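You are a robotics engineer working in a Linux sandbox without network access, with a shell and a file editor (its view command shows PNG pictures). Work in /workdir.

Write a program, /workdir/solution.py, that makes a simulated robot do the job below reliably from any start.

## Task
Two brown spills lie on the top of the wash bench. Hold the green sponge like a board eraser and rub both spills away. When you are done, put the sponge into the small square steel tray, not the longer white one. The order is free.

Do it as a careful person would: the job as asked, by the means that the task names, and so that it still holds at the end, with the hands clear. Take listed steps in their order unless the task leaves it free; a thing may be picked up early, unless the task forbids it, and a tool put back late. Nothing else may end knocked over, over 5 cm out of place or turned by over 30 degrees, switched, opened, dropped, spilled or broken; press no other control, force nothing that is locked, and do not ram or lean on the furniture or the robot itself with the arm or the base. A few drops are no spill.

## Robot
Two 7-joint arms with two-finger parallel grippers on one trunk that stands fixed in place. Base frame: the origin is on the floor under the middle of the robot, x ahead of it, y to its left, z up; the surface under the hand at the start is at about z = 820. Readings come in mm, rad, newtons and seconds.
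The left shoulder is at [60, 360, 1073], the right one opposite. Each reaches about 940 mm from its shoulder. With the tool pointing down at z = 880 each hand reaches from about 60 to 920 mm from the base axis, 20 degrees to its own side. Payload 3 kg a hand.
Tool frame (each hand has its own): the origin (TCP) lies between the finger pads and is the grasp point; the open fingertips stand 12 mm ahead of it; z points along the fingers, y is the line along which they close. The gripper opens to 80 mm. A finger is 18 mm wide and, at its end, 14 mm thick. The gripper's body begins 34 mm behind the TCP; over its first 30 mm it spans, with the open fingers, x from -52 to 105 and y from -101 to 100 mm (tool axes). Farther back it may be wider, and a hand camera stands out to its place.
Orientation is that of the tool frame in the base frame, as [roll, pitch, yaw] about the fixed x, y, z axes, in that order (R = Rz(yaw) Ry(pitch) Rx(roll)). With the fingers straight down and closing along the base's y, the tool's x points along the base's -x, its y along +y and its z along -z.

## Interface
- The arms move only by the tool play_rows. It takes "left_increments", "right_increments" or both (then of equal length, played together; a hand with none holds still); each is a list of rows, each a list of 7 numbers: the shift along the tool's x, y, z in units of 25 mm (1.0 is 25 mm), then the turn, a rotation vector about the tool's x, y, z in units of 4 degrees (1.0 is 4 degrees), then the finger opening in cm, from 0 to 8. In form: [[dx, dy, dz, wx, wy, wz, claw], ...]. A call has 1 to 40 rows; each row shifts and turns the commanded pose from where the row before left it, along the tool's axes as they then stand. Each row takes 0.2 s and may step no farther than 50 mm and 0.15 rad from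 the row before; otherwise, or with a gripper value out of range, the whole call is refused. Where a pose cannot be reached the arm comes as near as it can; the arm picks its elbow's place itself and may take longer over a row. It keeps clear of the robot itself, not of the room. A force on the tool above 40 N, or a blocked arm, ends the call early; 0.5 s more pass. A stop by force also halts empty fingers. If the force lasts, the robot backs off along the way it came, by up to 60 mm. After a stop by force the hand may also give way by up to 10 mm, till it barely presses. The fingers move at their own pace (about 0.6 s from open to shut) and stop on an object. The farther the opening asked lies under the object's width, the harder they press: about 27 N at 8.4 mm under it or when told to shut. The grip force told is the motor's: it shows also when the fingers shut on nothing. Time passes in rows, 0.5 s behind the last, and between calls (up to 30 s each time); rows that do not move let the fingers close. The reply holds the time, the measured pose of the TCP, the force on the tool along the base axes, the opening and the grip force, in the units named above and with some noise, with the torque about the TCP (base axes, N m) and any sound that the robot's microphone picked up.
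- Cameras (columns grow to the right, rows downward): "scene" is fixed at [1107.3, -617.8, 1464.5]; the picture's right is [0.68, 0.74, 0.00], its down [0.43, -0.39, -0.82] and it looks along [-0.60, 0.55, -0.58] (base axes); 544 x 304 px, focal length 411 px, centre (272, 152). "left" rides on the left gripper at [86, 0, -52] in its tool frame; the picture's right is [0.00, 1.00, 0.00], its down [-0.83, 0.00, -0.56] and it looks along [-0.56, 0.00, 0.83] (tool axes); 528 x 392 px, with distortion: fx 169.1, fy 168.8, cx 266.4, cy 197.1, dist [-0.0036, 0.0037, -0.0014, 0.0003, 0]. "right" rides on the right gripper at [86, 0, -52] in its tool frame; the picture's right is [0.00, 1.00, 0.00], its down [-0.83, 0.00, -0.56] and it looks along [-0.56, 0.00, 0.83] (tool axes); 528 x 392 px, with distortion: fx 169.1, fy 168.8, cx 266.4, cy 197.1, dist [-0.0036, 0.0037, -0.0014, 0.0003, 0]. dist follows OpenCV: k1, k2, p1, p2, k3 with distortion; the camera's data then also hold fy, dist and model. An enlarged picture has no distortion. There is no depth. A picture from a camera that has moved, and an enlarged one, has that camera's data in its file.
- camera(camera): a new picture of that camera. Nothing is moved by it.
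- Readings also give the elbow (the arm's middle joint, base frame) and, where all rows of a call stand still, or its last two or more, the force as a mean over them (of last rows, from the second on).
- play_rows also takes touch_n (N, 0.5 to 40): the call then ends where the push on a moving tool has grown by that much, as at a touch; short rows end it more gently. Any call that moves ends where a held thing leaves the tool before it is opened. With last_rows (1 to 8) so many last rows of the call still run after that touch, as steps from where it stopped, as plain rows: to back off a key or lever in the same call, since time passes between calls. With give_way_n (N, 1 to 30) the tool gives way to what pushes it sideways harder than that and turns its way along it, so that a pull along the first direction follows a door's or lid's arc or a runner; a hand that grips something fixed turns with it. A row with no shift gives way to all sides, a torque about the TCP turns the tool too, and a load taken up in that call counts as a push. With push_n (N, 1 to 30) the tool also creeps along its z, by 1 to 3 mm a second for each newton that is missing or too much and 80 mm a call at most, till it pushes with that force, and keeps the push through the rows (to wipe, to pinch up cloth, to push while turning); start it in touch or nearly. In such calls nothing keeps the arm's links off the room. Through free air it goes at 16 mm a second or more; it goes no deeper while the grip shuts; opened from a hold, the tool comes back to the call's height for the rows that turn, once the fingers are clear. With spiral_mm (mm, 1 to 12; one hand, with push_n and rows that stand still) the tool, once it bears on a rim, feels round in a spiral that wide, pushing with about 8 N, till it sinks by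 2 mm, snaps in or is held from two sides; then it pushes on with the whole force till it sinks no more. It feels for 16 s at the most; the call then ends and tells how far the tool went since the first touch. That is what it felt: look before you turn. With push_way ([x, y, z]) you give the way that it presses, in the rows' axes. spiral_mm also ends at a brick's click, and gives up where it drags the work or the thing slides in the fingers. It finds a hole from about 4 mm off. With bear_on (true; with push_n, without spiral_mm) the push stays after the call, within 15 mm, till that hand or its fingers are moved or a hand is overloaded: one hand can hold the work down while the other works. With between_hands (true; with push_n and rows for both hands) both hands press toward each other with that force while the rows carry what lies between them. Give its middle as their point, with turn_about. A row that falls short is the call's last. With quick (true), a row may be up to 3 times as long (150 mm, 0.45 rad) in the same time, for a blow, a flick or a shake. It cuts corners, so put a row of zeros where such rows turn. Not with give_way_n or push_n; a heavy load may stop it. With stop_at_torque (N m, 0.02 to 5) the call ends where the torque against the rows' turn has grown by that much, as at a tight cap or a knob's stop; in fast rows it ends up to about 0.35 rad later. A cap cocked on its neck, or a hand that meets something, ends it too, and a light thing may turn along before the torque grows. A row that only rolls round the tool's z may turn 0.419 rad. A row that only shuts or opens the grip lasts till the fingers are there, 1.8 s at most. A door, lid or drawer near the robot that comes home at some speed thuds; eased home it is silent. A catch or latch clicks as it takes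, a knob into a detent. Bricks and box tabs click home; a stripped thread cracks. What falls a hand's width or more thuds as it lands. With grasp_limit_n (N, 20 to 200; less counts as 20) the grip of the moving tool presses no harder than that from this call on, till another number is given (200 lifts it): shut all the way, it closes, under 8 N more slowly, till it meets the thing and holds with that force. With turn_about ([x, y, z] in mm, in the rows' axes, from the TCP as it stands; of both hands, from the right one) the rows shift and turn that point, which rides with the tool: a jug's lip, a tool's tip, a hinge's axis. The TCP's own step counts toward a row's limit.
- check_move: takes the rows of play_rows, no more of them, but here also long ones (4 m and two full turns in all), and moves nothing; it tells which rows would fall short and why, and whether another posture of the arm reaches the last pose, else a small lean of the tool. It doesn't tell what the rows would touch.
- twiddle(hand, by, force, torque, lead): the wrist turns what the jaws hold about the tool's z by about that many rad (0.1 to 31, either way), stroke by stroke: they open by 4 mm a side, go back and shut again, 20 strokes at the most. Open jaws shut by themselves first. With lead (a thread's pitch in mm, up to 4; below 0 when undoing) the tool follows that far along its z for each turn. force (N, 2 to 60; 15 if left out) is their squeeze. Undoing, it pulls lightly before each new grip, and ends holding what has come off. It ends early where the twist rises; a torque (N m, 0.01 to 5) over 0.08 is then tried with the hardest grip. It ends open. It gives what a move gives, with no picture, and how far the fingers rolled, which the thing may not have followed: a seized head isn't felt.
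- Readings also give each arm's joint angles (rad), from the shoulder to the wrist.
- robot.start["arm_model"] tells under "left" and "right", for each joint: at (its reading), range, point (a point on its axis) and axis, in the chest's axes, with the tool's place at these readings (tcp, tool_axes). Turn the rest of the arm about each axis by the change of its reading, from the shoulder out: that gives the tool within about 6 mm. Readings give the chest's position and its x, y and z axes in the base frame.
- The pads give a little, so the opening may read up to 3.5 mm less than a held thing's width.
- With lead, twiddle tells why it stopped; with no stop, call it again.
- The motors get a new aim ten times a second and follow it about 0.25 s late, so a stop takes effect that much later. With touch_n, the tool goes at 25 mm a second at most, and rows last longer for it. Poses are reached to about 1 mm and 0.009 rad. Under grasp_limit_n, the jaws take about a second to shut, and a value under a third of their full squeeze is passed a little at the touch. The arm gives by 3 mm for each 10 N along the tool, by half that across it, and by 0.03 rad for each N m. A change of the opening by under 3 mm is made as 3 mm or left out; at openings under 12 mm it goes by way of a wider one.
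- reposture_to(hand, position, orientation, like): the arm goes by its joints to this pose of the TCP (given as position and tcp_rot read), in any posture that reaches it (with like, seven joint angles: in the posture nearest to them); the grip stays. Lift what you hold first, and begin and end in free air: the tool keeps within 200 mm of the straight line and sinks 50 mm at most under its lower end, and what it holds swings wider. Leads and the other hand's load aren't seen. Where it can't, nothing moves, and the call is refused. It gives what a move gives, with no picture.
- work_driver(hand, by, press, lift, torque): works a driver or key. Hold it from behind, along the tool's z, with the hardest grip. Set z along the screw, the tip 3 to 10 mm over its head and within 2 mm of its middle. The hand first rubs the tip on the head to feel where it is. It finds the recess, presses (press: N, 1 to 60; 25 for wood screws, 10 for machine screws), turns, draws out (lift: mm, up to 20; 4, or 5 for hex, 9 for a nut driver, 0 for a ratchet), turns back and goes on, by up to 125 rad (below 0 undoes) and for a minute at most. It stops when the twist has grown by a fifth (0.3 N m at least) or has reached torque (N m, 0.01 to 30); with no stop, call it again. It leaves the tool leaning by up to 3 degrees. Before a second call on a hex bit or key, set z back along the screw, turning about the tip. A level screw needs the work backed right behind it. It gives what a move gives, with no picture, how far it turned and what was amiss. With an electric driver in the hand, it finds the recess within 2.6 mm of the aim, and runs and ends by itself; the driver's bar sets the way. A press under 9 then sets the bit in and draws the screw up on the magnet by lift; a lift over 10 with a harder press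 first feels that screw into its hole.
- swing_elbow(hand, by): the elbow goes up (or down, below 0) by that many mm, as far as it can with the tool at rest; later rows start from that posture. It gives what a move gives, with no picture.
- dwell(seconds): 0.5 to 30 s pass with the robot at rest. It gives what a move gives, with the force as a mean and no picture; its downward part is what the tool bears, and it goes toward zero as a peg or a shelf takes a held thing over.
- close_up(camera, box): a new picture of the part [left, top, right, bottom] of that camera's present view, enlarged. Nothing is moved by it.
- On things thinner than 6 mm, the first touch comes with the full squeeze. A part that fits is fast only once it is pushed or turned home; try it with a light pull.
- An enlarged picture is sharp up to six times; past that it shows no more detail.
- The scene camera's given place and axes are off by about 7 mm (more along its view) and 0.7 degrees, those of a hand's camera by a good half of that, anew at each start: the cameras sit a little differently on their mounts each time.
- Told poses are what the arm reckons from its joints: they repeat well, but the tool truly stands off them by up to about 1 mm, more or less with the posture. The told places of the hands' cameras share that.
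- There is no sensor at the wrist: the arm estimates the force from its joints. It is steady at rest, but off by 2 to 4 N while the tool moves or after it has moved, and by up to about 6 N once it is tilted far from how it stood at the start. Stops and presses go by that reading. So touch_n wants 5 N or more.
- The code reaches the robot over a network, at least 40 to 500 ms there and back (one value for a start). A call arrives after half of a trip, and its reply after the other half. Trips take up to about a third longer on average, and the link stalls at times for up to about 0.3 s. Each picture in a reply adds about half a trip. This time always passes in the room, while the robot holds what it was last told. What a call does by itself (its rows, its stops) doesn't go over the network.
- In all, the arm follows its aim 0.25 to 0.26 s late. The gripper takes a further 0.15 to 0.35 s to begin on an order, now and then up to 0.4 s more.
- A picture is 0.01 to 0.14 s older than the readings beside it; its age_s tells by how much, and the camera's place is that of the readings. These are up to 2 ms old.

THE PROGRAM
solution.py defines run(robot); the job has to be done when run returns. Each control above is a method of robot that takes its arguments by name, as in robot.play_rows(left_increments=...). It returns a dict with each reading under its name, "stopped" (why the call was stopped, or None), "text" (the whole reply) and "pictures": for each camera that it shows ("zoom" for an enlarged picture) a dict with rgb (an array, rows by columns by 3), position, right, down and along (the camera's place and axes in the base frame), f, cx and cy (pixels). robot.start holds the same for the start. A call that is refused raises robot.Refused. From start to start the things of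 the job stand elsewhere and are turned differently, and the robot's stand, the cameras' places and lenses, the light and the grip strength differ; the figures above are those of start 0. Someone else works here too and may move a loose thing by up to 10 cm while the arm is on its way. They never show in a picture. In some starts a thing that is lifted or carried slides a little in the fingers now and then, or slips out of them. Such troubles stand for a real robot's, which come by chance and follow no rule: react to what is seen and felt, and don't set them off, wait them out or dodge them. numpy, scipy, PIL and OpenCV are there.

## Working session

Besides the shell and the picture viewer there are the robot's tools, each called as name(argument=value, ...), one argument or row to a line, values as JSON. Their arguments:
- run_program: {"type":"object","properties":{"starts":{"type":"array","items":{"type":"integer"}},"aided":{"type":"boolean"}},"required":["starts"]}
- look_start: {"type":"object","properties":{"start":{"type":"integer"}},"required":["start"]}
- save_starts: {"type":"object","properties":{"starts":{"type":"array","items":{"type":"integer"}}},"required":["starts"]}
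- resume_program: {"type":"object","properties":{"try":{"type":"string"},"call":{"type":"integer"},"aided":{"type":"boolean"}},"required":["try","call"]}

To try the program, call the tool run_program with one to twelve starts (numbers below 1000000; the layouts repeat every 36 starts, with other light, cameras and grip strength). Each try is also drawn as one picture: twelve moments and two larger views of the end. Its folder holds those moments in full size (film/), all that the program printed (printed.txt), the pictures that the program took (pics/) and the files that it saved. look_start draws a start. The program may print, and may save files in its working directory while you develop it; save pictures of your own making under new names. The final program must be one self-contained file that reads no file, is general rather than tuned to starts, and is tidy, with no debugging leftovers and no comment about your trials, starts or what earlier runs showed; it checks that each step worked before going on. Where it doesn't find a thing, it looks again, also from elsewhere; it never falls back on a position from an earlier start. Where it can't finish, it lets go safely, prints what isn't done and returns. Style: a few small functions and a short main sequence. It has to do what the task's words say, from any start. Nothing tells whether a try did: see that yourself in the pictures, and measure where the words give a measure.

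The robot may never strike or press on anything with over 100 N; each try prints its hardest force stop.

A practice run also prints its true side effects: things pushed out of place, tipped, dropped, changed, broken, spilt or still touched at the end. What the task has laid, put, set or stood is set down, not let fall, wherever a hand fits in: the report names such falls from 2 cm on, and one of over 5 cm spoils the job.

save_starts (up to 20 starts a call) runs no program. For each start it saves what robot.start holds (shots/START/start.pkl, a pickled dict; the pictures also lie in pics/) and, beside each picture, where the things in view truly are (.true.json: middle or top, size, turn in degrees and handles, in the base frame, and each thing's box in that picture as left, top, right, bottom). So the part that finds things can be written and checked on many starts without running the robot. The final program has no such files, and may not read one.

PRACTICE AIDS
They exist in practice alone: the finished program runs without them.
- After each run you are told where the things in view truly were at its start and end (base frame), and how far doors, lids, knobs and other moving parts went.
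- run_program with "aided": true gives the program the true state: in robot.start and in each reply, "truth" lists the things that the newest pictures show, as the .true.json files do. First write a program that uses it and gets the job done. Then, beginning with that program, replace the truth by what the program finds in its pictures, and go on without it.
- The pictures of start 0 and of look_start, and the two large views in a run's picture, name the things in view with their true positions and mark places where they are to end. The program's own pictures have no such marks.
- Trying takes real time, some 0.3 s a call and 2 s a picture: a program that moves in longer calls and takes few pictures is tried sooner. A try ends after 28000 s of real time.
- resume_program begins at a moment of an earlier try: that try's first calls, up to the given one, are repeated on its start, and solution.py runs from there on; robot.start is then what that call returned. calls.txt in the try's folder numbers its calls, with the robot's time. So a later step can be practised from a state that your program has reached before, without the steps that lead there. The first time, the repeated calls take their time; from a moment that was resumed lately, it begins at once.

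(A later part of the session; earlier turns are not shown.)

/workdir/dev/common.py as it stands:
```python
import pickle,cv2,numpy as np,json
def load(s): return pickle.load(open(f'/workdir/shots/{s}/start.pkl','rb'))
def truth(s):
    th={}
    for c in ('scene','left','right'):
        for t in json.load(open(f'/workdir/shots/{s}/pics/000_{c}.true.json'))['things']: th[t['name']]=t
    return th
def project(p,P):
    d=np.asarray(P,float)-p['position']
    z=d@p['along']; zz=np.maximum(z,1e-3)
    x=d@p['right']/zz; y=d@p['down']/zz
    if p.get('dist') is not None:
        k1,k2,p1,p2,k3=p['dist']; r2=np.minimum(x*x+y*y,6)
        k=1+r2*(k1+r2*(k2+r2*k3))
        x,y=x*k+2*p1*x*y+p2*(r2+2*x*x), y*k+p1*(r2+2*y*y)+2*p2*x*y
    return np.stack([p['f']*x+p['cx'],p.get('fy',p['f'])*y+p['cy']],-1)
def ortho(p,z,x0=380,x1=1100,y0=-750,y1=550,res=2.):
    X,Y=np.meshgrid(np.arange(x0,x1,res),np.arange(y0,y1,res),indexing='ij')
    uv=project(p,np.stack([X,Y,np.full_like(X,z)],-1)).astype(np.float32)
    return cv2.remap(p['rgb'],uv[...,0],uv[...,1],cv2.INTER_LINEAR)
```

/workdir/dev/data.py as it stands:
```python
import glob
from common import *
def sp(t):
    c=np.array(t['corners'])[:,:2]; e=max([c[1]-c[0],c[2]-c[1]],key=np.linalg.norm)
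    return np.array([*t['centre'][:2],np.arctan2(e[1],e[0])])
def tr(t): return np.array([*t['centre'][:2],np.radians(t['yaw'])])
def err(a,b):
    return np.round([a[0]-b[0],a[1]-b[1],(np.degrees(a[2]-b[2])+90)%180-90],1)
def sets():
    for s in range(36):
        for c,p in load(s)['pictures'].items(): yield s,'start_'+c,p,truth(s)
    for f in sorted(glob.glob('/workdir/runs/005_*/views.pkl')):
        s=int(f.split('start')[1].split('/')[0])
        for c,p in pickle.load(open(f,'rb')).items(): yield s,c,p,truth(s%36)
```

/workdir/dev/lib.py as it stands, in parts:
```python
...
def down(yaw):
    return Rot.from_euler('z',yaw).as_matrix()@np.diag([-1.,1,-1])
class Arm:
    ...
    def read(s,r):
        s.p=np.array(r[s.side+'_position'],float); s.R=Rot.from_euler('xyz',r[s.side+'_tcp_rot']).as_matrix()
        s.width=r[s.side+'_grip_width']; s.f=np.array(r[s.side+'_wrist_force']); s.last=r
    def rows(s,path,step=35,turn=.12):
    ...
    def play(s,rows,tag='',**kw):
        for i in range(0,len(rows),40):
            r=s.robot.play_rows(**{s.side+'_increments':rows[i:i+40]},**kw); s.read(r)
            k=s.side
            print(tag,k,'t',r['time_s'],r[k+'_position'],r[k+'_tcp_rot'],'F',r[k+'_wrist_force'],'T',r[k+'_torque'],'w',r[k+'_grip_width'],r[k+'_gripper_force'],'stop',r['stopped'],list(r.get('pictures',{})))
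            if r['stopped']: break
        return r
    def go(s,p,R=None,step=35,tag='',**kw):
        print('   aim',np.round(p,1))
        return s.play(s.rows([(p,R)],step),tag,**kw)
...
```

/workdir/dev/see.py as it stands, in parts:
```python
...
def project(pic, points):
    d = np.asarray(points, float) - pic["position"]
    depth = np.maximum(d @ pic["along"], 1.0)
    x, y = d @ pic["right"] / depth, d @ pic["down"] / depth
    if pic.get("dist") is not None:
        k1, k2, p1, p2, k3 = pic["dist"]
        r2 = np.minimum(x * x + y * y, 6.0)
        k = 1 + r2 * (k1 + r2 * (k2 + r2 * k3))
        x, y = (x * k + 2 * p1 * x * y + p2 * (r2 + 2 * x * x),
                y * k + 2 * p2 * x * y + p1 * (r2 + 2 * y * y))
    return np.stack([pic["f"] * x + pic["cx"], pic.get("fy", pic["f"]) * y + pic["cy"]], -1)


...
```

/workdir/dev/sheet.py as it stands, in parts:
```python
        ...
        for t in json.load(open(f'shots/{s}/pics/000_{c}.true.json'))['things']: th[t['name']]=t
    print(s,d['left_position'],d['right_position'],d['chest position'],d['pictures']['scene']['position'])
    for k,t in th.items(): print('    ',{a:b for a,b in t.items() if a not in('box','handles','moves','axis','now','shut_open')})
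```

View /workdir/dev/m.png

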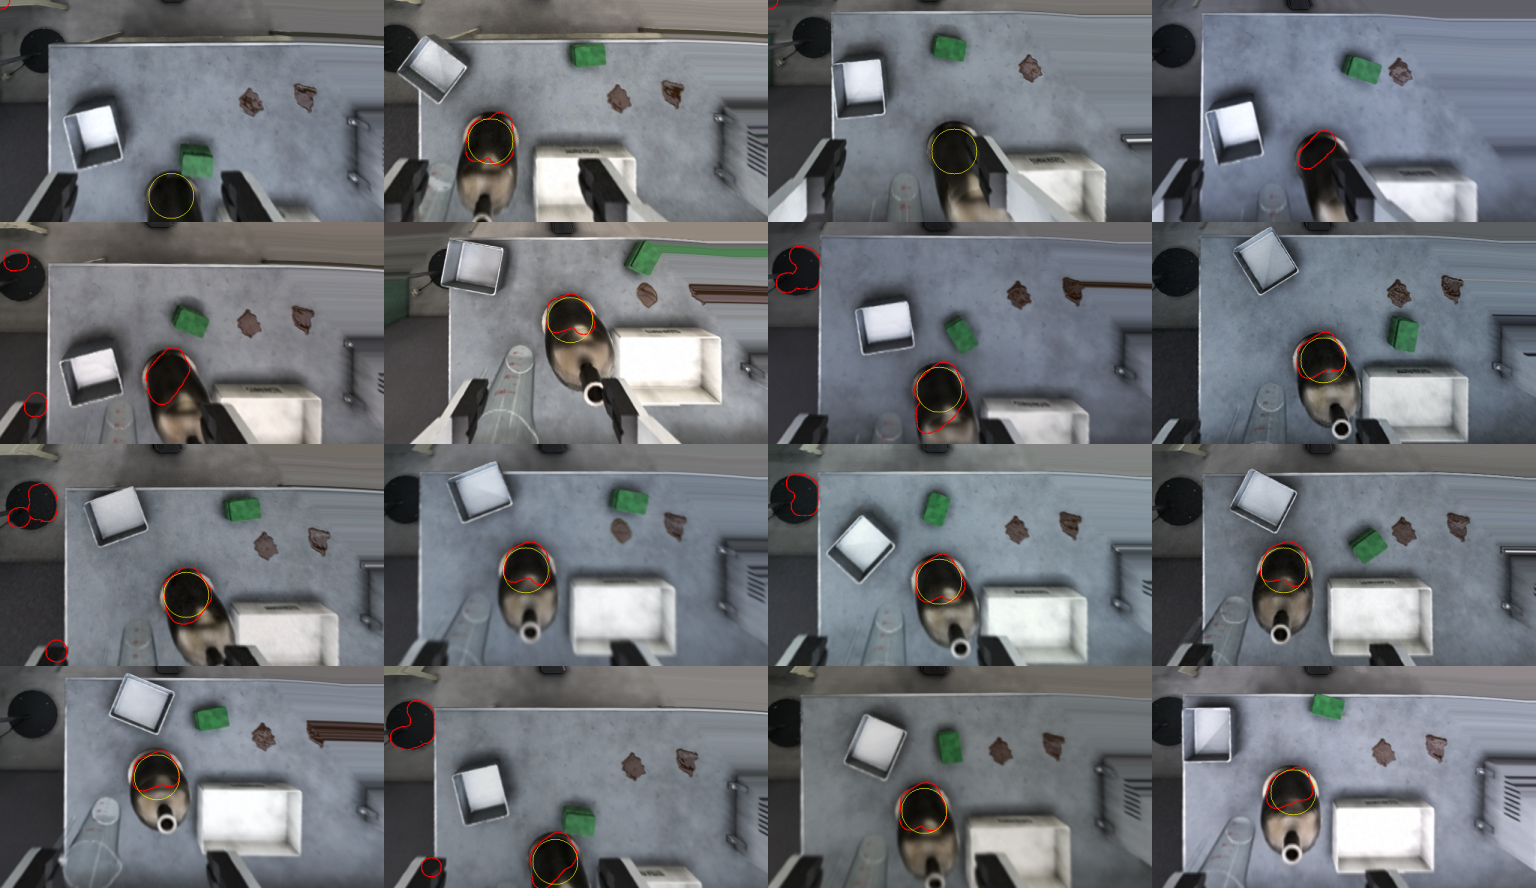

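```bash
cd /workdir; cat > dev/core.py <<'E'
"""Rub two spills off the wash bench with the sponge, then lay the sponge in the steel tray.

Lengths are in mm, in the base frame. A hand's pose is [x, y, z, yaw, tilt]: at yaw 0 its camera
is on the robot's side, and a positive tilt points the fingers away from the camera.
"""
from collections import namedtuple
from itertools import product

import cv2
import numpy as np
from scipy import ndimage
from scipy.optimize import least_squares
from scipy.spatial.transform import Rotation

BENCH = 820.0
SPONGE = (90.0, 60.0, 32.0)
SPONGE_RESTS = (SPONGE, (90.0, 32.0, 60.0), (60.0, 32.0, 90.0))  # flat, on its side, on its end
TRAY = (160.0, 140.0, 50.0)
TRAY_FLOOR, RIM = BENCH + 7, BENCH + TRAY[2]
TALLEST = BENCH + 175
AREA, CELL = (380.0, 1120.0, -760.0, 520.0), 2.0  # mapped part of the room, and the map's grid

HOLD = 23.0  # the TCP's height over the underside of the held sponge
HOVER_Z, CARRY_Z, INSPECT_Z, CLEAR_Z = BENCH + 80, BENCH + 98, BENCH + 135, BENCH + 220
OPEN, PRESS_N, PASSES = 80.0, 10.0, 5
LOOKOUTS = ((590, 265, 1180), (690, 200, 1120), (480, 330, 1200), (640, 400, 1180))  # left; right mirrored
PARKED = (450, 400, 1180)

# Points on the gripper in its tool frame: the body, the block in front of it, the camera.
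BODY = np.array([*product((-32, 32), np.linspace(-101, 101, 9), (-34, -110)),
                 *product((-52,), (-25, 25), (-40, -100)),
                 *product((96,), (-20, 20), (-45,)), *product((112,), (-20, 20), (-68,))], float)
OPEN_FINGERS = np.array([*product((-9, 9), (-56, -40, 40, 56), (12,))], float)

Sponge = namedtuple("Sponge", "at yaw size misfit")
Tray = namedtuple("Tray", "at yaw score")


class Setback(Exception):
    """A step did not work out; it may after a fresh look."""


def way(angle):
    return np.array([np.cos(angle), np.sin(angle)])


def wrap(angle, period=2 * np.pi):
    return (angle + period / 2) % period - period / 2


def apart(a, b):
    return np.linalg.norm(np.subtract(a, b), axis=-1)


def at_height(pose, z):
    return np.array([pose[0], pose[1], z, pose[3], pose[4]])


def frame(pose):
    return Rotation.from_euler("yz", [-pose[4], pose[3]]).as_matrix() @ np.diag([-1.0, 1.0, -1.0])


def trace(start, waypoints, step):
    """Poses along straight legs, no farther apart than one row may go."""
    poses = []
    for end in waypoints:
        count = max(apart(start[:3], end[:3]) / step, apart(start[3:], end[3:]) / 0.12)
        poses += list(np.linspace(start, end, int(count) + 2)[1:])
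        start = end
    return poses


# ---------------------------------------------------------------- seeing

def grid(area=AREA, cell=CELL):
    return np.stack(np.meshgrid(np.arange(*area[:2], cell), np.arange(*area[2:], cell), indexing="ij"), -1)


def around(point, half):
    return (point[0] - half, point[0] + half, point[1] - half, point[1] + half)


def lookup(chart, points):
    cells = (np.atleast_2d(points)[:, :2] - AREA[::2]) / CELL
    return ndimage.map_coordinates(chart, cells.T, order=1, mode="nearest")


def project(pic, points):
    ray = points - pic["position"]
    depth = np.maximum(ray @ pic["along"], 1.0)
    x, y = ray @ pic["right"] / depth, ray @ pic["down"] / depth
    k1, k2, p1, p2, k3 = pic.get("dist", np.zeros(5))
    r2 = np.minimum(x * x + y * y, 6.0)
    radial = 1 + r2 * (k1 + r2 * (k2 + r2 * k3))
    x, y = (x * radial + 2 * p1 * x * y + p2 * (r2 + 2 * x * x),
            y * radial + 2 * p2 * x * y + p1 * (r2 + 2 * y * y))
    return pic["f"] * x + pic["cx"], pic.get("fy", pic["f"]) * y + pic["cy"]


def top_view(pic, z, xy):
    """A hand camera's picture laid on the level plane z, and where the gripper leaves it in view."""
    u, v = project(pic, np.dstack([xy, np.full(xy.shape[:2], z)]))
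    rgb = cv2.remap(pic["rgb"].astype(np.float32), u.astype(np.float32), v.astype(np.float32),
                    cv2.INTER_LINEAR, borderMode=cv2.BORDER_REPLICATE)
    side, low = np.abs(u - pic["cx"]) / pic["f"], (v - pic["cy"]) / pic["f"]
    fingers = (low > 0.25) & (side > 0.3) & (side < 0.42 + low)
    return rgb, (u > 1) & (u < pic["rgb"].shape[1] - 2) & (v > 1) & (low < 0.78) & ~fingers


def is_green(rgb):
    r, g, b = np.moveaxis(cv2.GaussianBlur(rgb.astype(np.float32), (0, 0), 0.8), -1, 0)
    green = (g - (r + b) / 2 > 0.24 * g + 3) & (g > 1.12 * b) & (g > 1.3 * r)
    return ndimage.binary_opening(green, iterations=2)


def blobs(mask, least, most, cell=CELL):
    labels, _ = ndimage.label(mask)
    areas = np.bincount(labels.ravel()) * cell ** 2
    return [labels == k for k in range(1, len(areas)) if least < areas[k] < most]


def distance_to(mask):
    return ndimage.distance_transform_edt(~mask) * CELL if mask.any() else np.full(mask.shape, 1000.0)


def fit_block(outline, eye, z, size):
    """Place a rounded block on the bench so that its silhouette on the plane z fits the outline."""
    ways, rounding = way(np.linspace(0, 2 * np.pi, 48, endpoint=False)), 7.0
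    seen = ((outline - eye[:2]) @ ways).max(0)
    corners = np.array([*product((-1, 1), (-1, 1))]) * (np.array(size[:2]) / 2 - rounding)
    scales = (eye[2] - z) / (eye[2] - BENCH - np.array([[2.0], [size[2] - 1]]))

    def misfit(pose):
        placed = pose[:2] - eye[:2] + corners @ np.array([way(pose[2]), way(pose[2] + np.pi / 2)])
        return (((placed @ ways).max(0) + rounding) * scales).max(0) - seen

    best = min((least_squares(misfit, [*outline.mean(0), yaw], x_scale=[1, 1, 0.02], loss="soft_l1")
                for yaw in np.arange(4) * np.pi / 4), key=lambda fit: fit.cost)
    return Sponge(best.x[:2], best.x[2], size, np.sqrt(np.mean(best.fun ** 2)))


def find_sponge(*pics):
    """The best fitting green block; it counts as lying flat unless another rest fits far better."""
    z, xy, found = BENCH + SPONGE[2] / 2, grid(cell=1.5), []
    for pic in pics:
        green = is_green(top_view(pic, z, xy)[0])
        u, v = project(pic, np.dstack([xy, np.full(xy.shape[:2], z)]))
        green &= (u > 0) & (u < pic["rgb"].shape[1]) & (v > 0) & (v < pic["rgb"].shape[0])
        for blob in blobs(green, 1500, 40000, 1.5):
            outline = xy[blob & ~ndimage.binary_erosion(blob)]
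            found += [fit_block(outline, pic["position"], z, size) for size in SPONGE_RESTS]
    return min((s for s in found if s.misfit < 12), default=None,
               key=lambda s: s.misfit if s.size == SPONGE else 1.5 * s.misfit + 1.5)


def find_tray(pic, area=AREA, sides=4):
    """The rectangle of the tray's size at rim height that has a bright line along so many sides."""
    rgb, seen = top_view(pic, RIM, grid(area))
    seen &= distance_to(is_green(rgb)) > 6
    light = cv2.GaussianBlur(np.log(rgb.mean(-1) + 20), (0, 0), 0.7)
    rows, cols = light.shape
    span, best = int(np.hypot(rows, cols)), Tray(None, 0.0, 0.0)
    for degrees in range(0, 90, 3):
        turn = cv2.getRotationMatrix2D((cols / 2, rows / 2), degrees, 1)
        turn[:, 2] += (span - cols) / 2, (span - rows) / 2
        turned = cv2.warpAffine(light, turn, (span, span), borderMode=cv2.BORDER_REPLICATE)
        valid = cv2.warpAffine(seen.astype(np.float32), turn, (span, span))
        lines = [line_strength(turned, valid, axis) for axis in (0, 1)]
        for quarter, size in enumerate((TRAY[:2], TRAY[1::-1])):
            walls = np.sort([np.roll(lines[axis], sign * round((size[axis] / 2 - 2) / CELL), axis)
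                             for axis in (0, 1) for sign in (1, -1)], 0)[-sides:]
            score = (walls.mean(0) + walls[0]) / 2
            row, col = np.unravel_index(score.argmax(), score.shape)
            if score[row, col] > best.score:
                place = (cv2.invertAffineTransform(turn) @ [col, row, 1])[::-1] * CELL + area[::2]
                best = Tray(place, np.radians(90 * quarter - degrees), score[row, col])
    return best if best.score > 0.7 else None


def line_strength(light, valid, axis):
    """How much a bright line or edge, as long as a tray's wall, runs square to this axis."""
    a, b = (light - np.roll(light, shift, axis) for shift in (2, -2))
    ridge = np.clip(np.minimum(a, b) / 0.07, -0.5, 1) + np.clip(np.maximum(a, b) / 0.27, 0, 1)
    total, share = (ndimage.uniform_filter1d(m, int(110 / CELL), 1 - axis) for m in (ridge * valid, valid))
    line = total / np.maximum(share, 0.5)
    return (line + ndimage.maximum_filter1d(line, 3, axis)) / 2


def tint(pic, z):
    """Top view in log colour, relative to the bench, which fills most of the middle of the view."""
    rgb, seen = top_view(pic, BENCH, grid((500, 900, -450, 350), 8.0))
    bench = np.median(np.log(rgb[seen] + 8), 0)
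    rgb, seen = top_view(pic, z, grid())
    return np.log(cv2.GaussianBlur(rgb, (0, 0), 1.0) + 8) - bench, seen


def find_bare_bench(pic):
    colour, seen = tint(pic, BENCH)
    light = colour.mean(-1)
    plain = (seen & (ndimage.gaussian_gradient_magnitude(light, 1.0) < 0.025)
             & (np.abs(light) < 0.45) & (np.ptp(colour, axis=-1) < 0.12))
    patches = blobs(ndimage.binary_opening(plain, iterations=3), 0, np.inf)
    return ndimage.binary_closing(max(patches, key=np.sum, default=plain), iterations=5)


def find_spills(pic, bare):
    """The points of each brown patch that has bare bench around it."""
    colour, seen = tint(pic, BENCH)
    red, green, blue = np.moveaxis(colour, -1, 0)
    brown = ndimage.binary_closing(seen & (red - blue > 0.17) & (red - green > 0.08), iterations=2)
    patches = blobs(ndimage.binary_fill_holes(brown), 800, 12000)
    return [grid()[patch] for patch in patches if bare[np.abs(distance_to(patch) - 10) < 4].mean() > 0.5]


def find_stain(pic, spill):
    """Points at a spill's place that are still browner than the bench around; None if it is hidden."""
    middle = spill.mean(0)
    radius = apart(spill, middle).max() + 12
    xy = grid(around(middle, radius + 25))
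    rgb, seen = top_view(pic, BENCH, xy)
    seen &= distance_to(is_green(rgb)) > 10
    inside = apart(xy, middle) < radius
    if seen[apart(xy, middle) < radius - 20].mean() < 0.9:
        return None
    colour = np.log(cv2.GaussianBlur(rgb, (0, 0), 1.5) + 8)
    warmth = colour[..., 0] - colour[..., 2]
    stain = seen & inside & (warmth - np.median(warmth[seen & ~inside]) > 0.045)
    return xy[ndimage.binary_opening(stain)]


def find_tall_things(pics):
    """Distance from each place to dark things that show at every height in every view."""
    dark = True
    for pic, height in product(pics, (5, 40, 75)):
        colour, seen = tint(pic, BENCH + height)
        red, green, blue = np.moveaxis(colour, -1, 0)
        metal = (blue < -0.55) | (red - blue > 0.2) & (blue < 0.1)
        dark = dark & (~seen | metal & (green - red < 0.3))
    cores = distance_to(~ndimage.binary_fill_holes(distance_to(dark) < 8)) > 40
    cores &= ~ndimage.binary_propagation(cores & (np.indices(cores.shape)[0] == 0), mask=cores)  # the floor
    return distance_to(cores) - 32


# ---------------------------------------------------------------- moving

class Hand:
    def __init__(self, robot, side):
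        self.robot, self.side = robot, side
        self.shoulder = np.add(robot.start["chest position"], robot.start["arm_model"][side]["point"][0])
        self.opening = OPEN
        self.held = None  # the sponge's silhouette in the camera, as it was picked up
        self.read(robot.start)

    def read(self, reply):
        self.axes = Rotation.from_euler("xyz", reply[self.side + "_tcp_rot"]).as_matrix()
        self.pose = np.array([*reply[self.side + "_position"],
                              np.arctan2(-self.axes[0, 1], self.axes[1, 1]), np.arcsin(-self.axes[2, 0])])
        self.width = reply[self.side + "_grip_width"]

    def look(self):
        return self.robot.camera(camera=self.side)["pictures"][self.side]

    def play(self, rows, **options):
        """Play the rows; tells why they were stopped, if they were."""
        for first in range(0, len(rows), 40):
            batch = [[*map(float, row), self.opening / 10] for row in rows[first:first + 40]]
            try:
                reply = self.robot.play_rows(**{self.side + "_increments": batch}, **options)
            except self.robot.Refused as why:
                raise Setback(f"a move was refused: {why}")
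            self.read(reply)
            if self.held is not None and self.width < 8:
                self.held = None
                raise Setback("the sponge slipped out of the fingers")
            if reply["stopped"]:
                return reply["stopped"]
        return None

    def rows(self, waypoints, step):
        point, axes, rows = self.pose[:3], self.axes, []
        for pose in trace(self.pose, waypoints, step):
            turn = Rotation.from_matrix(axes.T @ frame(pose)).as_rotvec(degrees=True)
            rows.append([*(axes.T @ (pose[:3] - point) / 25), *(turn / 4)])
            point, axes = pose[:3], frame(pose)
        return rows

    def move(self, *waypoints, step=30.0, **options):
        stopped = self.play(self.rows(waypoints, step), **options)
        if stopped:
            raise Setback(stopped)
        if not options and apart(self.pose[:3], waypoints[-1][:3]) > 2.5:
            self.play(self.rows(waypoints[-1:], step))
            if apart(self.pose[:3], waypoints[-1][:3]) > 8:
                raise Setback(f"the {self.side} arm fell short")

    def feel(self, pose, newtons=6.0):
        """Go slowly toward the pose; tells whether a touch ended the move."""
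        return self.play(self.rows([pose], 4.0), touch_n=newtons) is not None

    def grip(self, opening):
        self.held, self.opening = None, opening
        self.play([np.zeros(6)] * 2)

    def heading(self, point):
        return np.arctan2(point[1] - self.shoulder[1], point[0] - self.shoulder[0])

    def upright(self, place):
        """The upright pose at a place that is given for the left hand and mirrored for the right."""
        return np.array([place[0], place[1] * np.sign(self.shoulder[1]), place[2], 0.0, 0.0])

    def reaches(self, pose, spare=0.0):
        """Whether the wrist, 207 mm up the tool's axis and 88 mm beside it, is within the arm's span."""
        along = frame(pose)[:, 2]
        flange = pose[:3] - 207 * along - self.shoulder
        span = np.hypot(flange @ along, np.linalg.norm(np.cross(flange, along)) - 88)
        return span < 712 - spare and abs(pose[3] - self.heading(pose)) < 1.9 - spare / 100

    def within_reach(self, pose):
        pose = np.array(pose, float)
        for _ in range(40):
            if self.reaches(np.array([*pose[:3], self.heading(pose), pose[4]]), 8):
                break
            pose[:2] -= 5 * way(self.heading(pose))
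        return pose


class Workplace:
    """The two hands, and what was last seen on the bench."""

    def __init__(self, robot):
        self.hands = Hand(robot, "left"), Hand(robot, "right")
        self.sponge = self.tray = None
        self.spills = []
        self.to_tall = self.to_edge = np.full(grid().shape[:2], 1000.0)

    def other(self, hand):
        return self.hands[hand is self.hands[0]]

    def outside_tray(self, points):
        """How far the points lie outside the tray's walls; negative inside."""
        if self.tray is None:
            return np.full(np.shape(points)[:-1], 1000.0)
        axes = np.array([way(self.tray.yaw), way(self.tray.yaw + np.pi / 2)])
        return (np.abs((points[..., :2] - self.tray.at) @ axes.T) - np.array(TRAY[:2]) / 2).max(-1)

    def clearance(self, pose, parts=BODY):
        """The least gap between these parts of a hand at this pose and tall things or the tray's walls."""
        points = pose[:3] + parts @ frame(pose).T
        gaps = np.minimum(np.where(points[:, 2] < TALLEST, lookup(self.to_tall, points), 1000),
                          np.where(points[:, 2] < RIM + 3, np.abs(self.outside_tray(points)), 1000))
        return gaps.min()

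    def free_spot(self, hands, near):
        """A place with bare bench all round, in easy reach of these hands and close to `near`."""
        xy = grid()
        cost = apart(xy, near) + 4 * np.maximum(90 - self.to_edge, 0) + 8 * np.maximum(150 - self.to_tall, 0)
        cost += 8 * np.maximum(110 - self.outside_tray(xy), 0) + 1000 * (self.to_edge < 55)
        for hand in hands:
            cost += 8 * np.maximum(apart(xy, hand.shoulder[:2]) - 740, 0)
        return xy[np.unravel_index(cost.argmin(), cost.shape)]


def travel(place, hand, goal):
    """Go to the goal over the low things and round the tall ones, or else over those too."""
    level = HOVER_Z if hand.held is None else CARRY_Z
    start, end = (at_height(pose, max(pose[2], level)) for pose in (hand.pose, goal))
    wanted = min(20, place.clearance(start) - 3, place.clearance(end) - 3)
    routes = [[start, (start + end) / 2 - [back, 0, 0, 0, 0], end] for back in (0, 40, 80, 120)]
    over = [hand.within_reach(at_height(pose, max(pose[2], CLEAR_Z))) for pose in (start, end)]
    route = next((r for r in routes if min(map(place.clearance, trace(start, r, 20))) >= wanted),
                 [start, *over, end])
    hand.move(*route, goal, step=35.0 if hand.held is None else 25.0)


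def park(place, hand):
    if apart(hand.pose[:3], hand.upright(PARKED)[:3]) > 10:
        travel(place, hand, hand.upright(PARKED))


def survey(place, spills=0):
    """Map the bench with both empty hands, from further lookouts until all that is needed shows."""
    for lookout in LOOKOUTS:
        for hand in sorted(place.hands, key=lambda h: h.pose[2]):
            hand.opening = hand.opening if hand.pose[2] < HOVER_Z - 10 else OPEN
            travel(place, hand, hand.upright(lookout))
            if hand.width < OPEN - 2:
                hand.grip(OPEN)
        pics = [hand.look() for hand in place.hands]
        place.sponge = find_sponge(*pics)
        place.tray = find_tray(pics[1]) or find_tray(pics[0])
        place.to_tall = find_tall_things(pics)
        bare = find_bare_bench(pics[0]) | find_bare_bench(pics[1])
        for spill in (s for pic in pics for s in find_spills(pic, bare) if spills):
            if all(apart(spill.mean(0), known.mean(0)) > 60 for known in place.spills):
                place.spills.append(spill)
        if place.sponge:
            bare |= apart(grid(), place.sponge.at) < 80
        place.to_edge = distance_to(~np.pad(bare, 1))[1:-1, 1:-1]
        if place.sponge and place.tray and len(place.spills) >= spills:
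            return
    if not place.sponge:
        raise Setback("the sponge is nowhere to be seen")


# ---------------------------------------------------------------- handling the sponge

def grip_pose(place, hand, sponge, spare):
    """An upright grip across the flat sponge's width that the hand reaches freely, or None."""
    heading = hand.heading(sponge.at)
    for turn in sorted(wrap(sponge.yaw - heading + np.array([0, np.pi])), key=abs):
        pose = np.array([*sponge.at, BENCH + HOLD, heading + turn, 0.0])
        if (sponge.size == SPONGE and hand.reaches(at_height(pose, CARRY_Z), spare)
                and place.clearance(pose) > spare and place.clearance(pose, OPEN_FINGERS) > spare / 2):
            return pose
    return None


def pick_up(place, hand):
    """Grip the sponge by its long sides, once it is seen to lie between the fingers."""
    park(place, place.other(hand))
    sponge = place.sponge
    for _ in range(4):
        pose = grip_pose(place, hand, sponge, 0)
        if pose is None:
            raise Setback("the sponge cannot be gripped where it lies now")
        if apart(hand.pose[:3], at_height(pose, HOVER_Z)[:3]) < 10 and abs(hand.pose[3] - pose[3]) < 0.15:
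            break
        travel(place, hand, at_height(pose, HOVER_Z))
        sponge = find_sponge(hand.look())
        if sponge is None or sponge.misfit > 4:
            raise Setback("the sponge is not under the hand")
    hand.move(at_height(pose, HOVER_Z))
    if hand.feel(pose, 8.0) and hand.pose[2] > pose[2] + 4:
        raise Setback("a finger met something beside the sponge")
    sponge = find_sponge(hand.look())
    if sponge is None or apart(sponge.at, pose[:2]) > 12 or abs(wrap(sponge.yaw - pose[3], np.pi)) > 0.25:
        raise Setback("the sponge is not between the fingers")
    hand.grip(0.0)
    if not 8 < hand.width < SPONGE[1]:
        raise Setback("the fingers did not close on the sponge")
    hand.held = is_green(hand.look()["rgb"])
    hand.move(at_height(pose, CARRY_Z), step=20.0)


def sits_well(hand, pic):
    """Whether the sponge still sits in the fingers about as it was picked up."""
    now = is_green(pic["rgb"])
    return (now & hand.held).sum() > 0.75 * (now | hand.held).sum()


def touch_down(hand, pose, lowest):
    """Lower the held sponge until it bears on the surface, which is expected at the pose."""
    touched = hand.feel(at_height(pose, lowest))
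    if touched and hand.pose[2] > pose[2] + 6:
        touched = hand.feel(at_height(pose, lowest))
    if hand.pose[2] > max(pose[2], lowest) + 22:
        raise Setback("the sponge met something on the way down")
    return touched


def release(hand):
    hand.grip(SPONGE[1] + 10)
    hand.move(at_height(hand.pose, max(HOVER_Z, hand.pose[2] + 40)), step=15.0)


def set_down(place, hand):
    """Lay the sponge on the bench where both hands reach it."""
    spot = place.free_spot(place.hands, [hand.pose[0], 0.0])
    pose = np.array([*spot, BENCH + HOLD, 0.0, 0.0])
    travel(place, hand, at_height(pose, CARRY_Z))
    try:
        touch_down(hand, pose, pose[2] - 9)
    except Setback:
        place.to_edge = np.minimum(place.to_edge, apart(grid(), spot))
        raise
    release(hand)


def stroke(place, hand, start, end, tip_z, press):
    """Draw the shut fingertips from start to end at this height, or pressed on what is there."""
    def poses(turn, tilt):
        pose = np.array([*start, tip_z, hand.heading(start) + turn, tilt])
        pose[:3] -= 12 * frame(pose)[:, 2]
        return pose, pose + [*(end - start), 0, 0, 0]

    options = [poses(turn, tilt) for tilt in np.radians([0, 15, 25, 33]) for turn in (0, 0.4, -0.4, 0.8, -0.8)]
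    options = [pair for pair in options if all(hand.reaches(at_height(p, HOVER_Z), 5) for p in pair)]
    first, last = max(options, key=lambda pair: min(25, *map(place.clearance, pair)), default=(None, None))
    if first is None or place.clearance(first) < -10:
        raise Setback("the sponge is out of reach")
    park(place, place.other(hand))
    hand.grip(0.0)
    travel(place, hand, at_height(first, max(HOVER_Z, first[2] + 35)))
    if hand.feel(first - [0, 0, 12 * press, 0, 0]) != press:
        raise Setback("the sponge is not where it was seen")
    hand.move(at_height(last, hand.pose[2] - 1.5 * press), step=10.0)
    hand.move(at_height(hand.pose, max(HOVER_Z, hand.pose[2] + 35)))


def rearrange(place):
    """Tip a standing sponge flat, or slide a flat one to where a hand can grip it."""
    sponge = place.sponge
    hand = min(place.hands, key=lambda h: apart(h.shoulder[:2], sponge.at))
    if sponge.size == SPONGE:
        stroke(place, hand, sponge.at, place.free_spot([hand], sponge.at), BENCH + SPONGE[2], True)
    else:
        across = way(sponge.yaw + np.pi / 2)
        across = max(across, -across, key=lambda a: lookup(place.to_edge, sponge.at + 70 * a)[0])
        stroke(place, hand, sponge.at - 48 * across, sponge.at + 35 * across, BENCH + sponge.size[2] - 12, False)


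def fetch(place, hand):
    """Get the sponge well into this hand, by way of the other hand where need be."""
    for _ in range(6):
        if hand.held is not None and sits_well(hand, hand.look()):
            return
        for holder in place.hands:
            if holder.held is not None:
                set_down(place, holder)
        survey(place)
        takers = [h for h in (hand, place.other(hand)) if grip_pose(place, h, place.sponge, 12) is not None]
        if takers:
            pick_up(place, takers[0])
        else:
            rearrange(place)
    raise Setback(f"the {hand.side} hand cannot get hold of the sponge")


# ---------------------------------------------------------------- the job

def rub(place, hand, points):
    """Press the sponge flat on the bench and rub to and fro, lane by lane, over the points."""
    (x0, y0), (x1, y1) = points.min(0), points.max(0)
    lanes = np.linspace(y0 + 12, y1 - 12, int((y1 - y0) / 30) + 1)
    path = [np.array([x, y, BENCH + HOLD, 0.0, 0.0])
            for k, y in enumerate(lanes) for x in ((x0, x1), (x1, x0))[k % 2]]
    travel(place, hand, at_height(path[0], CARRY_Z))
    if not touch_down(hand, path[0], BENCH + 14):
        raise Setback("the sponge does not reach the bench")
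    for _ in range(PASSES):
        hand.move(*(at_height(pose, hand.pose[2]) for pose in path), step=13.0, push_n=PRESS_N)
        if hand.pose[2] < BENCH + 13.5:
            hand.move(at_height(hand.pose, CARRY_Z))
            set_down(place, hand)
            raise Setback("the sponge has slid up between the fingers")
        path.reverse()


def inspect(place, hand, spill):
    """What is left of the spill, seen past the held sponge."""
    for shift in ((72, 0), (85, -25), (60, -60)):
        travel(place, hand, hand.within_reach([*(spill.mean(0) + shift), INSPECT_Z, 0.0, 0.0]))
        stain = find_stain(hand.look(), spill)
        if stain is not None:
            return stain
    raise Setback("the spill's place is hidden")


def clean(place, spill):
    hand = min(place.hands, key=lambda h: max(apart(h.shoulder[:2], s).max() for s in place.spills))
    fetch(place, hand)
    stain = inspect(place, hand, spill)
    for _ in range(2):
        rub(place, hand, np.vstack([spill, stain]))
        stain = inspect(place, hand, spill)
        if len(stain) < 10:
            return
    set_down(place, hand)
    raise Setback("a stain is left")


def tray_pose(place, hand):
    """Where the held sponge rests squarely on the tray's floor; a far tray takes a tilted hand."""
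    tray, heading = place.tray, hand.heading(place.tray.at)
    turns = sorted((abs(wrap(tray.yaw + k * np.pi / 2 - heading)) + 0.5 * (k % 2 == 0), k) for k in range(4))
    for tilt, back, (_, k) in product(np.radians([0, 8, 15, 22, 30]), (0, 12), turns):
        z = TRAY_FLOOR + HOLD * np.cos(tilt) + SPONGE[0] / 2 * np.sin(tilt)
        yaw = heading + wrap(tray.yaw + k * np.pi / 2 - heading)
        pose = np.array([*(tray.at - back * way(heading)), z, yaw, tilt])
        pose[2] = max(z, RIM + 5 - (BODY @ frame(pose).T)[:, 2].min())
        if hand.reaches(pose + [0, 0, 70, 0, 0], 3) and place.clearance(pose) > 8:
            return pose
    raise Setback("the tray is out of reach")


def lay_in_tray(place, hand):
    """Carry the sponge over the tray, see that the tray is still there, and set the sponge down."""
    for _ in range(4):
        pose = tray_pose(place, hand)
        if apart(hand.pose[:2], pose[:2]) < 15 and abs(hand.pose[3] - pose[3]) < 0.15:
            break
        travel(place, hand, pose + [0, 0, 70, 0, 0])
        pic = hand.look()
        tray = find_tray(pic, around(place.tray.at, 220), sides=3)
        if tray is None or not sits_well(hand, pic):
            set_down(place, hand)
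            raise Setback("the tray has moved, or the sponge has slid in the fingers")
        place.tray = tray
    hand.move(pose + [0, 0, 70, 0, 0])
    touch_down(hand, pose, max(pose[2] - 8, RIM + 4 - (BODY @ frame(pose).T)[:, 2].min()))
    release(hand)


def lies_in_tray(place, hand):
    """Look from straight above whether the whole sponge lies flat between the tray's walls."""
    hand.opening = OPEN
    travel(place, hand, hand.within_reach([*(place.tray.at + [30, 0]), CLEAR_Z, 0.0, 0.0]))
    pic = hand.look()
    sponge, place.tray = find_sponge(pic), find_tray(pic, around(place.tray.at, 220)) or place.tray
    if sponge is None or sponge.misfit > 6:
        return False
    corners = np.array([*product((-0.5, 0.5), (-0.5, 0.5))]) * sponge.size[:2]
    corners = sponge.at + corners @ np.array([way(sponge.yaw), way(sponge.yaw + np.pi / 2)])
    return place.outside_tray(corners).max() < 4


def put_away(place):
    if place.tray is None:
        let_go(place)
        survey(place)
    if place.tray is None:
        raise Setback("the steel tray is nowhere to be seen")
    hand = min(place.hands, key=lambda h: apart(h.shoulder[:2], place.tray.at))
    fetch(place, hand)
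    if place.tray is None:
        raise Setback("the steel tray is nowhere to be seen")
    lay_in_tray(place, hand)
    if not lies_in_tray(place, hand):
        raise Setback("the sponge does not lie in the tray")


def let_go(place):
    for hand in place.hands:
        if hand.held is not None:
            set_down(place, hand)


def finish(place):
    let_go(place)
    for hand in place.hands:
        park(place, hand)


def persist(what, step, *arguments, tries=6):
    """Repeat a step after setbacks; tells whether it was done in the end."""
    for _ in range(tries):
        try:
            step(*arguments)
            return True
        except Setback as why:
            print(f"Setback in {what}: {why}")
    print(f"Not done: {what}")
    return False


def run(robot):
    place = Workplace(robot)
    done = [persist("finding the sponge", survey, place, 2, tries=2), len(place.spills) >= 2]
    if not done[1]:
        print(f"Not done: only {len(place.spills)} of the two spills were found")
    for spill in place.spills:
        done.append(persist(f"rubbing away the spill at {spill.mean(0).round()}", clean, place, spill))
    done.append(persist("putting the sponge into the steel tray", put_away, place))
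    done.append(persist("clearing the hands", finish, place))
    if all(done):
        print("Both spills are rubbed away and the sponge lies in the steel tray.")
E
cat > dev/debug_tail.py <<'E'


# ---- development only
import pickle, sys, functools
_log = open("log.txt", "w")
def _say(*a): print(*a, file=_log, flush=True)
np.set_printoptions(precision=2, suppress=True)
def _truth(r):
    out = []
    for t in r.get("truth", []) or []:
        if t["name"] == "sponge": out.append(("S", t["centre"], t.get("top_z")))
        if t["name"] == "drip tray": out.append(("T", t["centre"], t["yaw"]))
    return out
class _Spy:
    def __init__(s, r): s.r = r; s.start = r.start; s.Refused = r.Refused; s.n = 0
    def play_rows(s, **k):
        r = s.r.play_rows(**k); s.n += 1
        h = "left" if "left_increments" in k else "right"
        _say("  ", s.n, h[0], len(k[h + "_increments"]), {a: b for a, b in k.items() if "incr" not in a} or "", "t", r["time_s"], r[h + "_position"], "F", r[h + "_wrist_force"], "w", r[h + "_grip_width"], (r["stopped"] or "")[:90],
             [l for l in r["text"].split("\n") if "sound" in l or "short" in l or "heard" in l] or "")
        return r
    def camera(s, **k):
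        r = s.r.camera(**k); s.n += 1; _say("  ", s.n, "cam", k["camera"], _truth(r)); return r
def _wrap(name, show):
    f = globals()[name]
    def g(*a, **k):
        if not show: _say(name)
        try: v = f(*a, **k)
        except Setback as e: _say("   !!", name, e); raise
        if show: _say("      ", name, "->", show(v, *a))
        return v
    globals()[name] = g
for _n in "survey pick_up set_down rearrange rub inspect lay_in_tray finish".split(): _wrap(_n, None)
for _n in "find_sponge find_tray lies_in_tray".split(): _wrap(_n, lambda v, *a: v)
_wrap("find_stain", lambda v, *a: None if v is None else len(v))
_wrap("sits_well", lambda v, h, p: (v, round((is_green(p["rgb"]) & h.held).sum() / (is_green(p["rgb"]) | h.held).sum(), 2)))
_run = run
def run(robot):
    _run(_Spy(robot))
E
cat > dev/t5.py <<'E'
import sys,time; sys.path.insert(0,'dev')
from data import *
import core as C
CAS={0:(939,-190),8:(1032,-190)}
S=[(s,load(s)['pictures']) for s in range(36)]+[(int(f.split('start')[1].split('/')[0]),pickle.load(open(f,'rb'))) for f in sorted(glob.glob('/workdir/runs/005_*/views.pkl'))]
t0=time.time()
for s,P in S:
    th=truth(s%36); pics=[P['left'],P['right']]
    d=C.find_tall_things(pics)
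    t=th.get('smeared pump casing',{}).get('centre',CAS.get(s%36))
    sg=C.find_sponge(*pics); ty=C.find_tray(pics[1]); tl=C.find_tray(pics[0])
    bare=C.find_bare_bench(pics[0])|C.find_bare_bench(pics[1])
    print(s,None if t is None else [int(C.lookup(d,t[:2]+150*C.way(a))[0])-75 for a in np.radians([90,180,270])],int(C.lookup(d,th['sponge']['centre'])[0]),'S',err([*sg.at,sg.yaw],sp(th['sponge'])),sg.size[2],'T',ty and (err([*ty.at,ty.yaw],tr(th['drip tray'])).tolist(),round(float(ty.score),2)),'L',tl and (int(C.apart(tl.at,th['drip tray']['centre'][:2])),round(float(tl.score),2)),[len(C.find_spills(p,bare)) for p in pics])
print((time.time()-t0)/len(S))
E
python3 dev/t5.py
```

```text
0 [-107, -28, -5] 104 S [-6.3 -1.3  1.4] 32.0 T ([-3.5, 0.6, -1.0], 0.95) L (9, 0.74) [2, 2]
1 [-7, -23, -7] 169 S [-2.5 -6.8 -0.2] 32.0 T ([-5.9, -3.0, 1.0], 1.41) L None [2, 2]
2 [-5, -21, -5] 239 S [-0.2  2.3  0.1] 32.0 T ([-8.3, -4.1, -1.0], 1.28) L None [2, 2]
3 [0, -24, -15] 300 S [-0.4 -2.1 -0.7] 32.0 T ([-2.2, 5.3, 0.0], 1.07) L None [2, 2]
4 [-19, -18, 1] 155 S [ 1.4  1.9 -0. ] 32.0 T ([0.2, 3.9, -2.0], 0.84) L None [2, 2]
5 [1, -31, -5] 205 S [-2.5 -4.8  0.6] 32.0 T ([-0.7, 1.0, 1.0], 0.95) L None [2, 2]
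6 [-2, -16, -3] 172 S [ 1.1 -6.3 -0.6] 32.0 T ([-12.2, 13.5, -89.0], 0.82) L None [2, 1]
7 [1, -14, -5] 178 S [ 3.  -2.2  1.2] 32.0 T ([7.9, 1.4, -2.0], 1.24) L None [2, 2]
8 [-56, -17, -3] 67 S [ 5.6 -4.6  1.8] 32.0 T ([8.4, -1.7, 1.0], 1.07) L (5, 0.87) [2, 2]
9 [3, -22, -11] 137 S [ 2.3 -4.1 -1.5] 32.0 T ([1.4, -1.1, 0.0], 1.09) L None [2, 2]
10 None 209 S [-1.4 -8.5 -0.8] 32.0 T ([-0.0, 4.4, -1.0], 0.96) L None [2, 2]
11 [-1, -17, -4] 215 S [4.8 2.1 1.7] 32.0 T ([7.0, 1.0, -1.0], 0.88) L None [2, 2]
12 None 277 S [-0.7  6.2 -1. ] 32.0 T ([-3.5, 1.1, -2.0], 0.76) L (19, 0.7) [2, 2]
13 [-2, -16, -31] 321 S [4.4 3.2 0.6] 32.0 T ([-4.1, -0.1, -2.0], 1.08) L None [2, 2]
14 [3, -10, -9] 158 S [ 4.4 -5.7  0.3] 32.0 T ([5.2, -3.7, -1.0], 0.95) L None [2, 2]
15 [-47, -33, -8] 237 S [-6.3 -3.3  2.2] 32.0 T ([-2.6, -1.9, 1.0], 1.05) L None [2, 1]
16 [-107, -15, -11] 89 S [ 5.7 -0.4  1. ] 32.0 T ([1.2, -9.5, 0.0], 1.43) L None [2, 2]
17 None 250 S [ 0.6  3.2 -0.6] 32.0 T ([1.0, 0.6, -1.0], 0.99) L (3, 0.86) [3, 2]
18 [-7, -21, -6] 172 S [-2.9 -1.7 -0.3] 32.0 T ([-2.4, -3.5, -2.0], 1.07) L None [2, 2]
19 [3, -21, -15] 175 S [-6.8  1.2 -0.3] 32.0 T ([1.9, 1.0, -2.0], 1.22) L None [2, 2]
20 [-75, -20, 5] 296 S [ 1.3 -3.6 -0.2] 32.0 T None L None [2, 2]
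21 [-2, -17, -9] 249 S [-6.9  1.5 -0.8] 32.0 T ([5.7, 2.5, 1.0], 1.02) L None [2, 2]
22 None 231 S [-0.1 -4.1 -0.5] 32.0 T ([-0.5, -0.7, -2.0], 1.02) L None [2, 1]
23 [2, -29, -19] 240 S [10.6 -1.6 -0.5] 32.0 T ([-3.9, -7.2, 0.0], 1.3) L None [2, 1]
24 None 106 S [-0.6 -3.   1.2] 32.0 T ([-1.2, -6.7, 0.0], 1.03) L (29, 0.73) [3, 2]
25 None 184 S [ 5.3 -4.4 -0. ] 32.0 T ([-5.2, 7.8, 2.0], 0.87) L None [2, 2]
26 [-6, -31, -6] 71 S [-0.7 -3.2  0.6] 32.0 T ([0.5, 1.7, -2.0], 0.99) L None [2, 2]
27 None 118 S [-3.9  1.5  0.9] 32.0 T ([-3.4, 3.0, 0.0], 0.92) L None [2, 2]
28 [0, -20, 0] 174 S [-7.9 -8.5 -0.8] 32.0 T ([1.5, 3.5, 0.0], 0.87) L None [2, 2]
29 None 96 S [-2.9 -4.6  1.3] 32.0 T ([2.9, -7.2, 0.0], 1.26) L None [2, 2]
30 [-7, -11, -3] 244 S [-1.8 -1.4  0.4] 32.0 T ([8.8, 0.6, 2.0], 0.89) L None [2, 2]
31 [-1, -22, -7] 173 S [-0.9  2.8  1.2] 32.0 T ([1.5, -2.6, 0.0], 1.89) L None [2, 1]
32 None 69 S [-2.9 -0.7  1.4] 32.0 T ([0.3, 2.9, 0.0], 1.05) L None [2, 2]
33 [-1, -19, -1] 122 S [0.8 0.5 1.1] 32.0 T ([2.3, 1.8, -1.0], 1.07) L None [2, 2]
34 None 343 S [ 6.  -3.9 -0.4] 32.0 T ([-0.6, -2.0, -1.0], 0.91) L None [2, 2]
35 [6, -17, -6] 173 S [0.6 5.1 0. ] 32.0 T ([-2.6, 1.8, -2.0], 0.84) L None [2, 2]
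36 [-50, -18, -7] 114 S [ 2.8 -0.  -0.9] 32.0 T ([-1.5, 0.9, -1.0], 0.92) L None [2, 2]
37 [1, -19, -13] 206 S [ -1.  -10.9  -0.7] 32.0 T ([1.8, -7.6, 1.0], 1.4) L None [2, 3]
38 [-11, -18, 0] 247 S [ 4.1 -1.4 -0.8] 32.0 T ([4.3, 2.1, -1.0], 0.89) L None [2, 2]
39 [-4, -19, 0] 306 S [-4.7  2.2 -1.9] 32.0 T ([1.1, 2.3, 0.0], 1.06) L None [2, 2]
40 [-11, -18, -1] 155 S [-0.5  2.7 -0.5] 32.0 T ([-0.4, 1.1, 1.0], 0.96) L None [2, 2]
41 [-5, -20, -3] 196 S [4.  5.5 0.9] 32.0 T ([6.4, 1.8, 1.0], 1.15) L None [2, 2]
42 [1, -12, -5] 177 S [ 0.7  3.8 -0.1] 32.0 T ([-2.7, -0.9, 1.0], 1.46) L None [2, 2]
44 [-107, -23, -7] 63 S [-6.1 -2.6  1.7] 32.0 T ([-4.7, 1.0, 1.0], 0.95) L (18, 1.04) [3, 2]
45 [1, -20, -7] 139 S [-2.5 -9.9  0.3] 32.0 T ([-0.2, -4.7, 0.0], 0.99) L None [2, 2]
47 [9, -8, -13] 222 S [ 1.  -7.4  0.2] 32.0 T ([5.0, -9.0, -1.0], 1.53) L None [2, 2]
5.9159029825874
```

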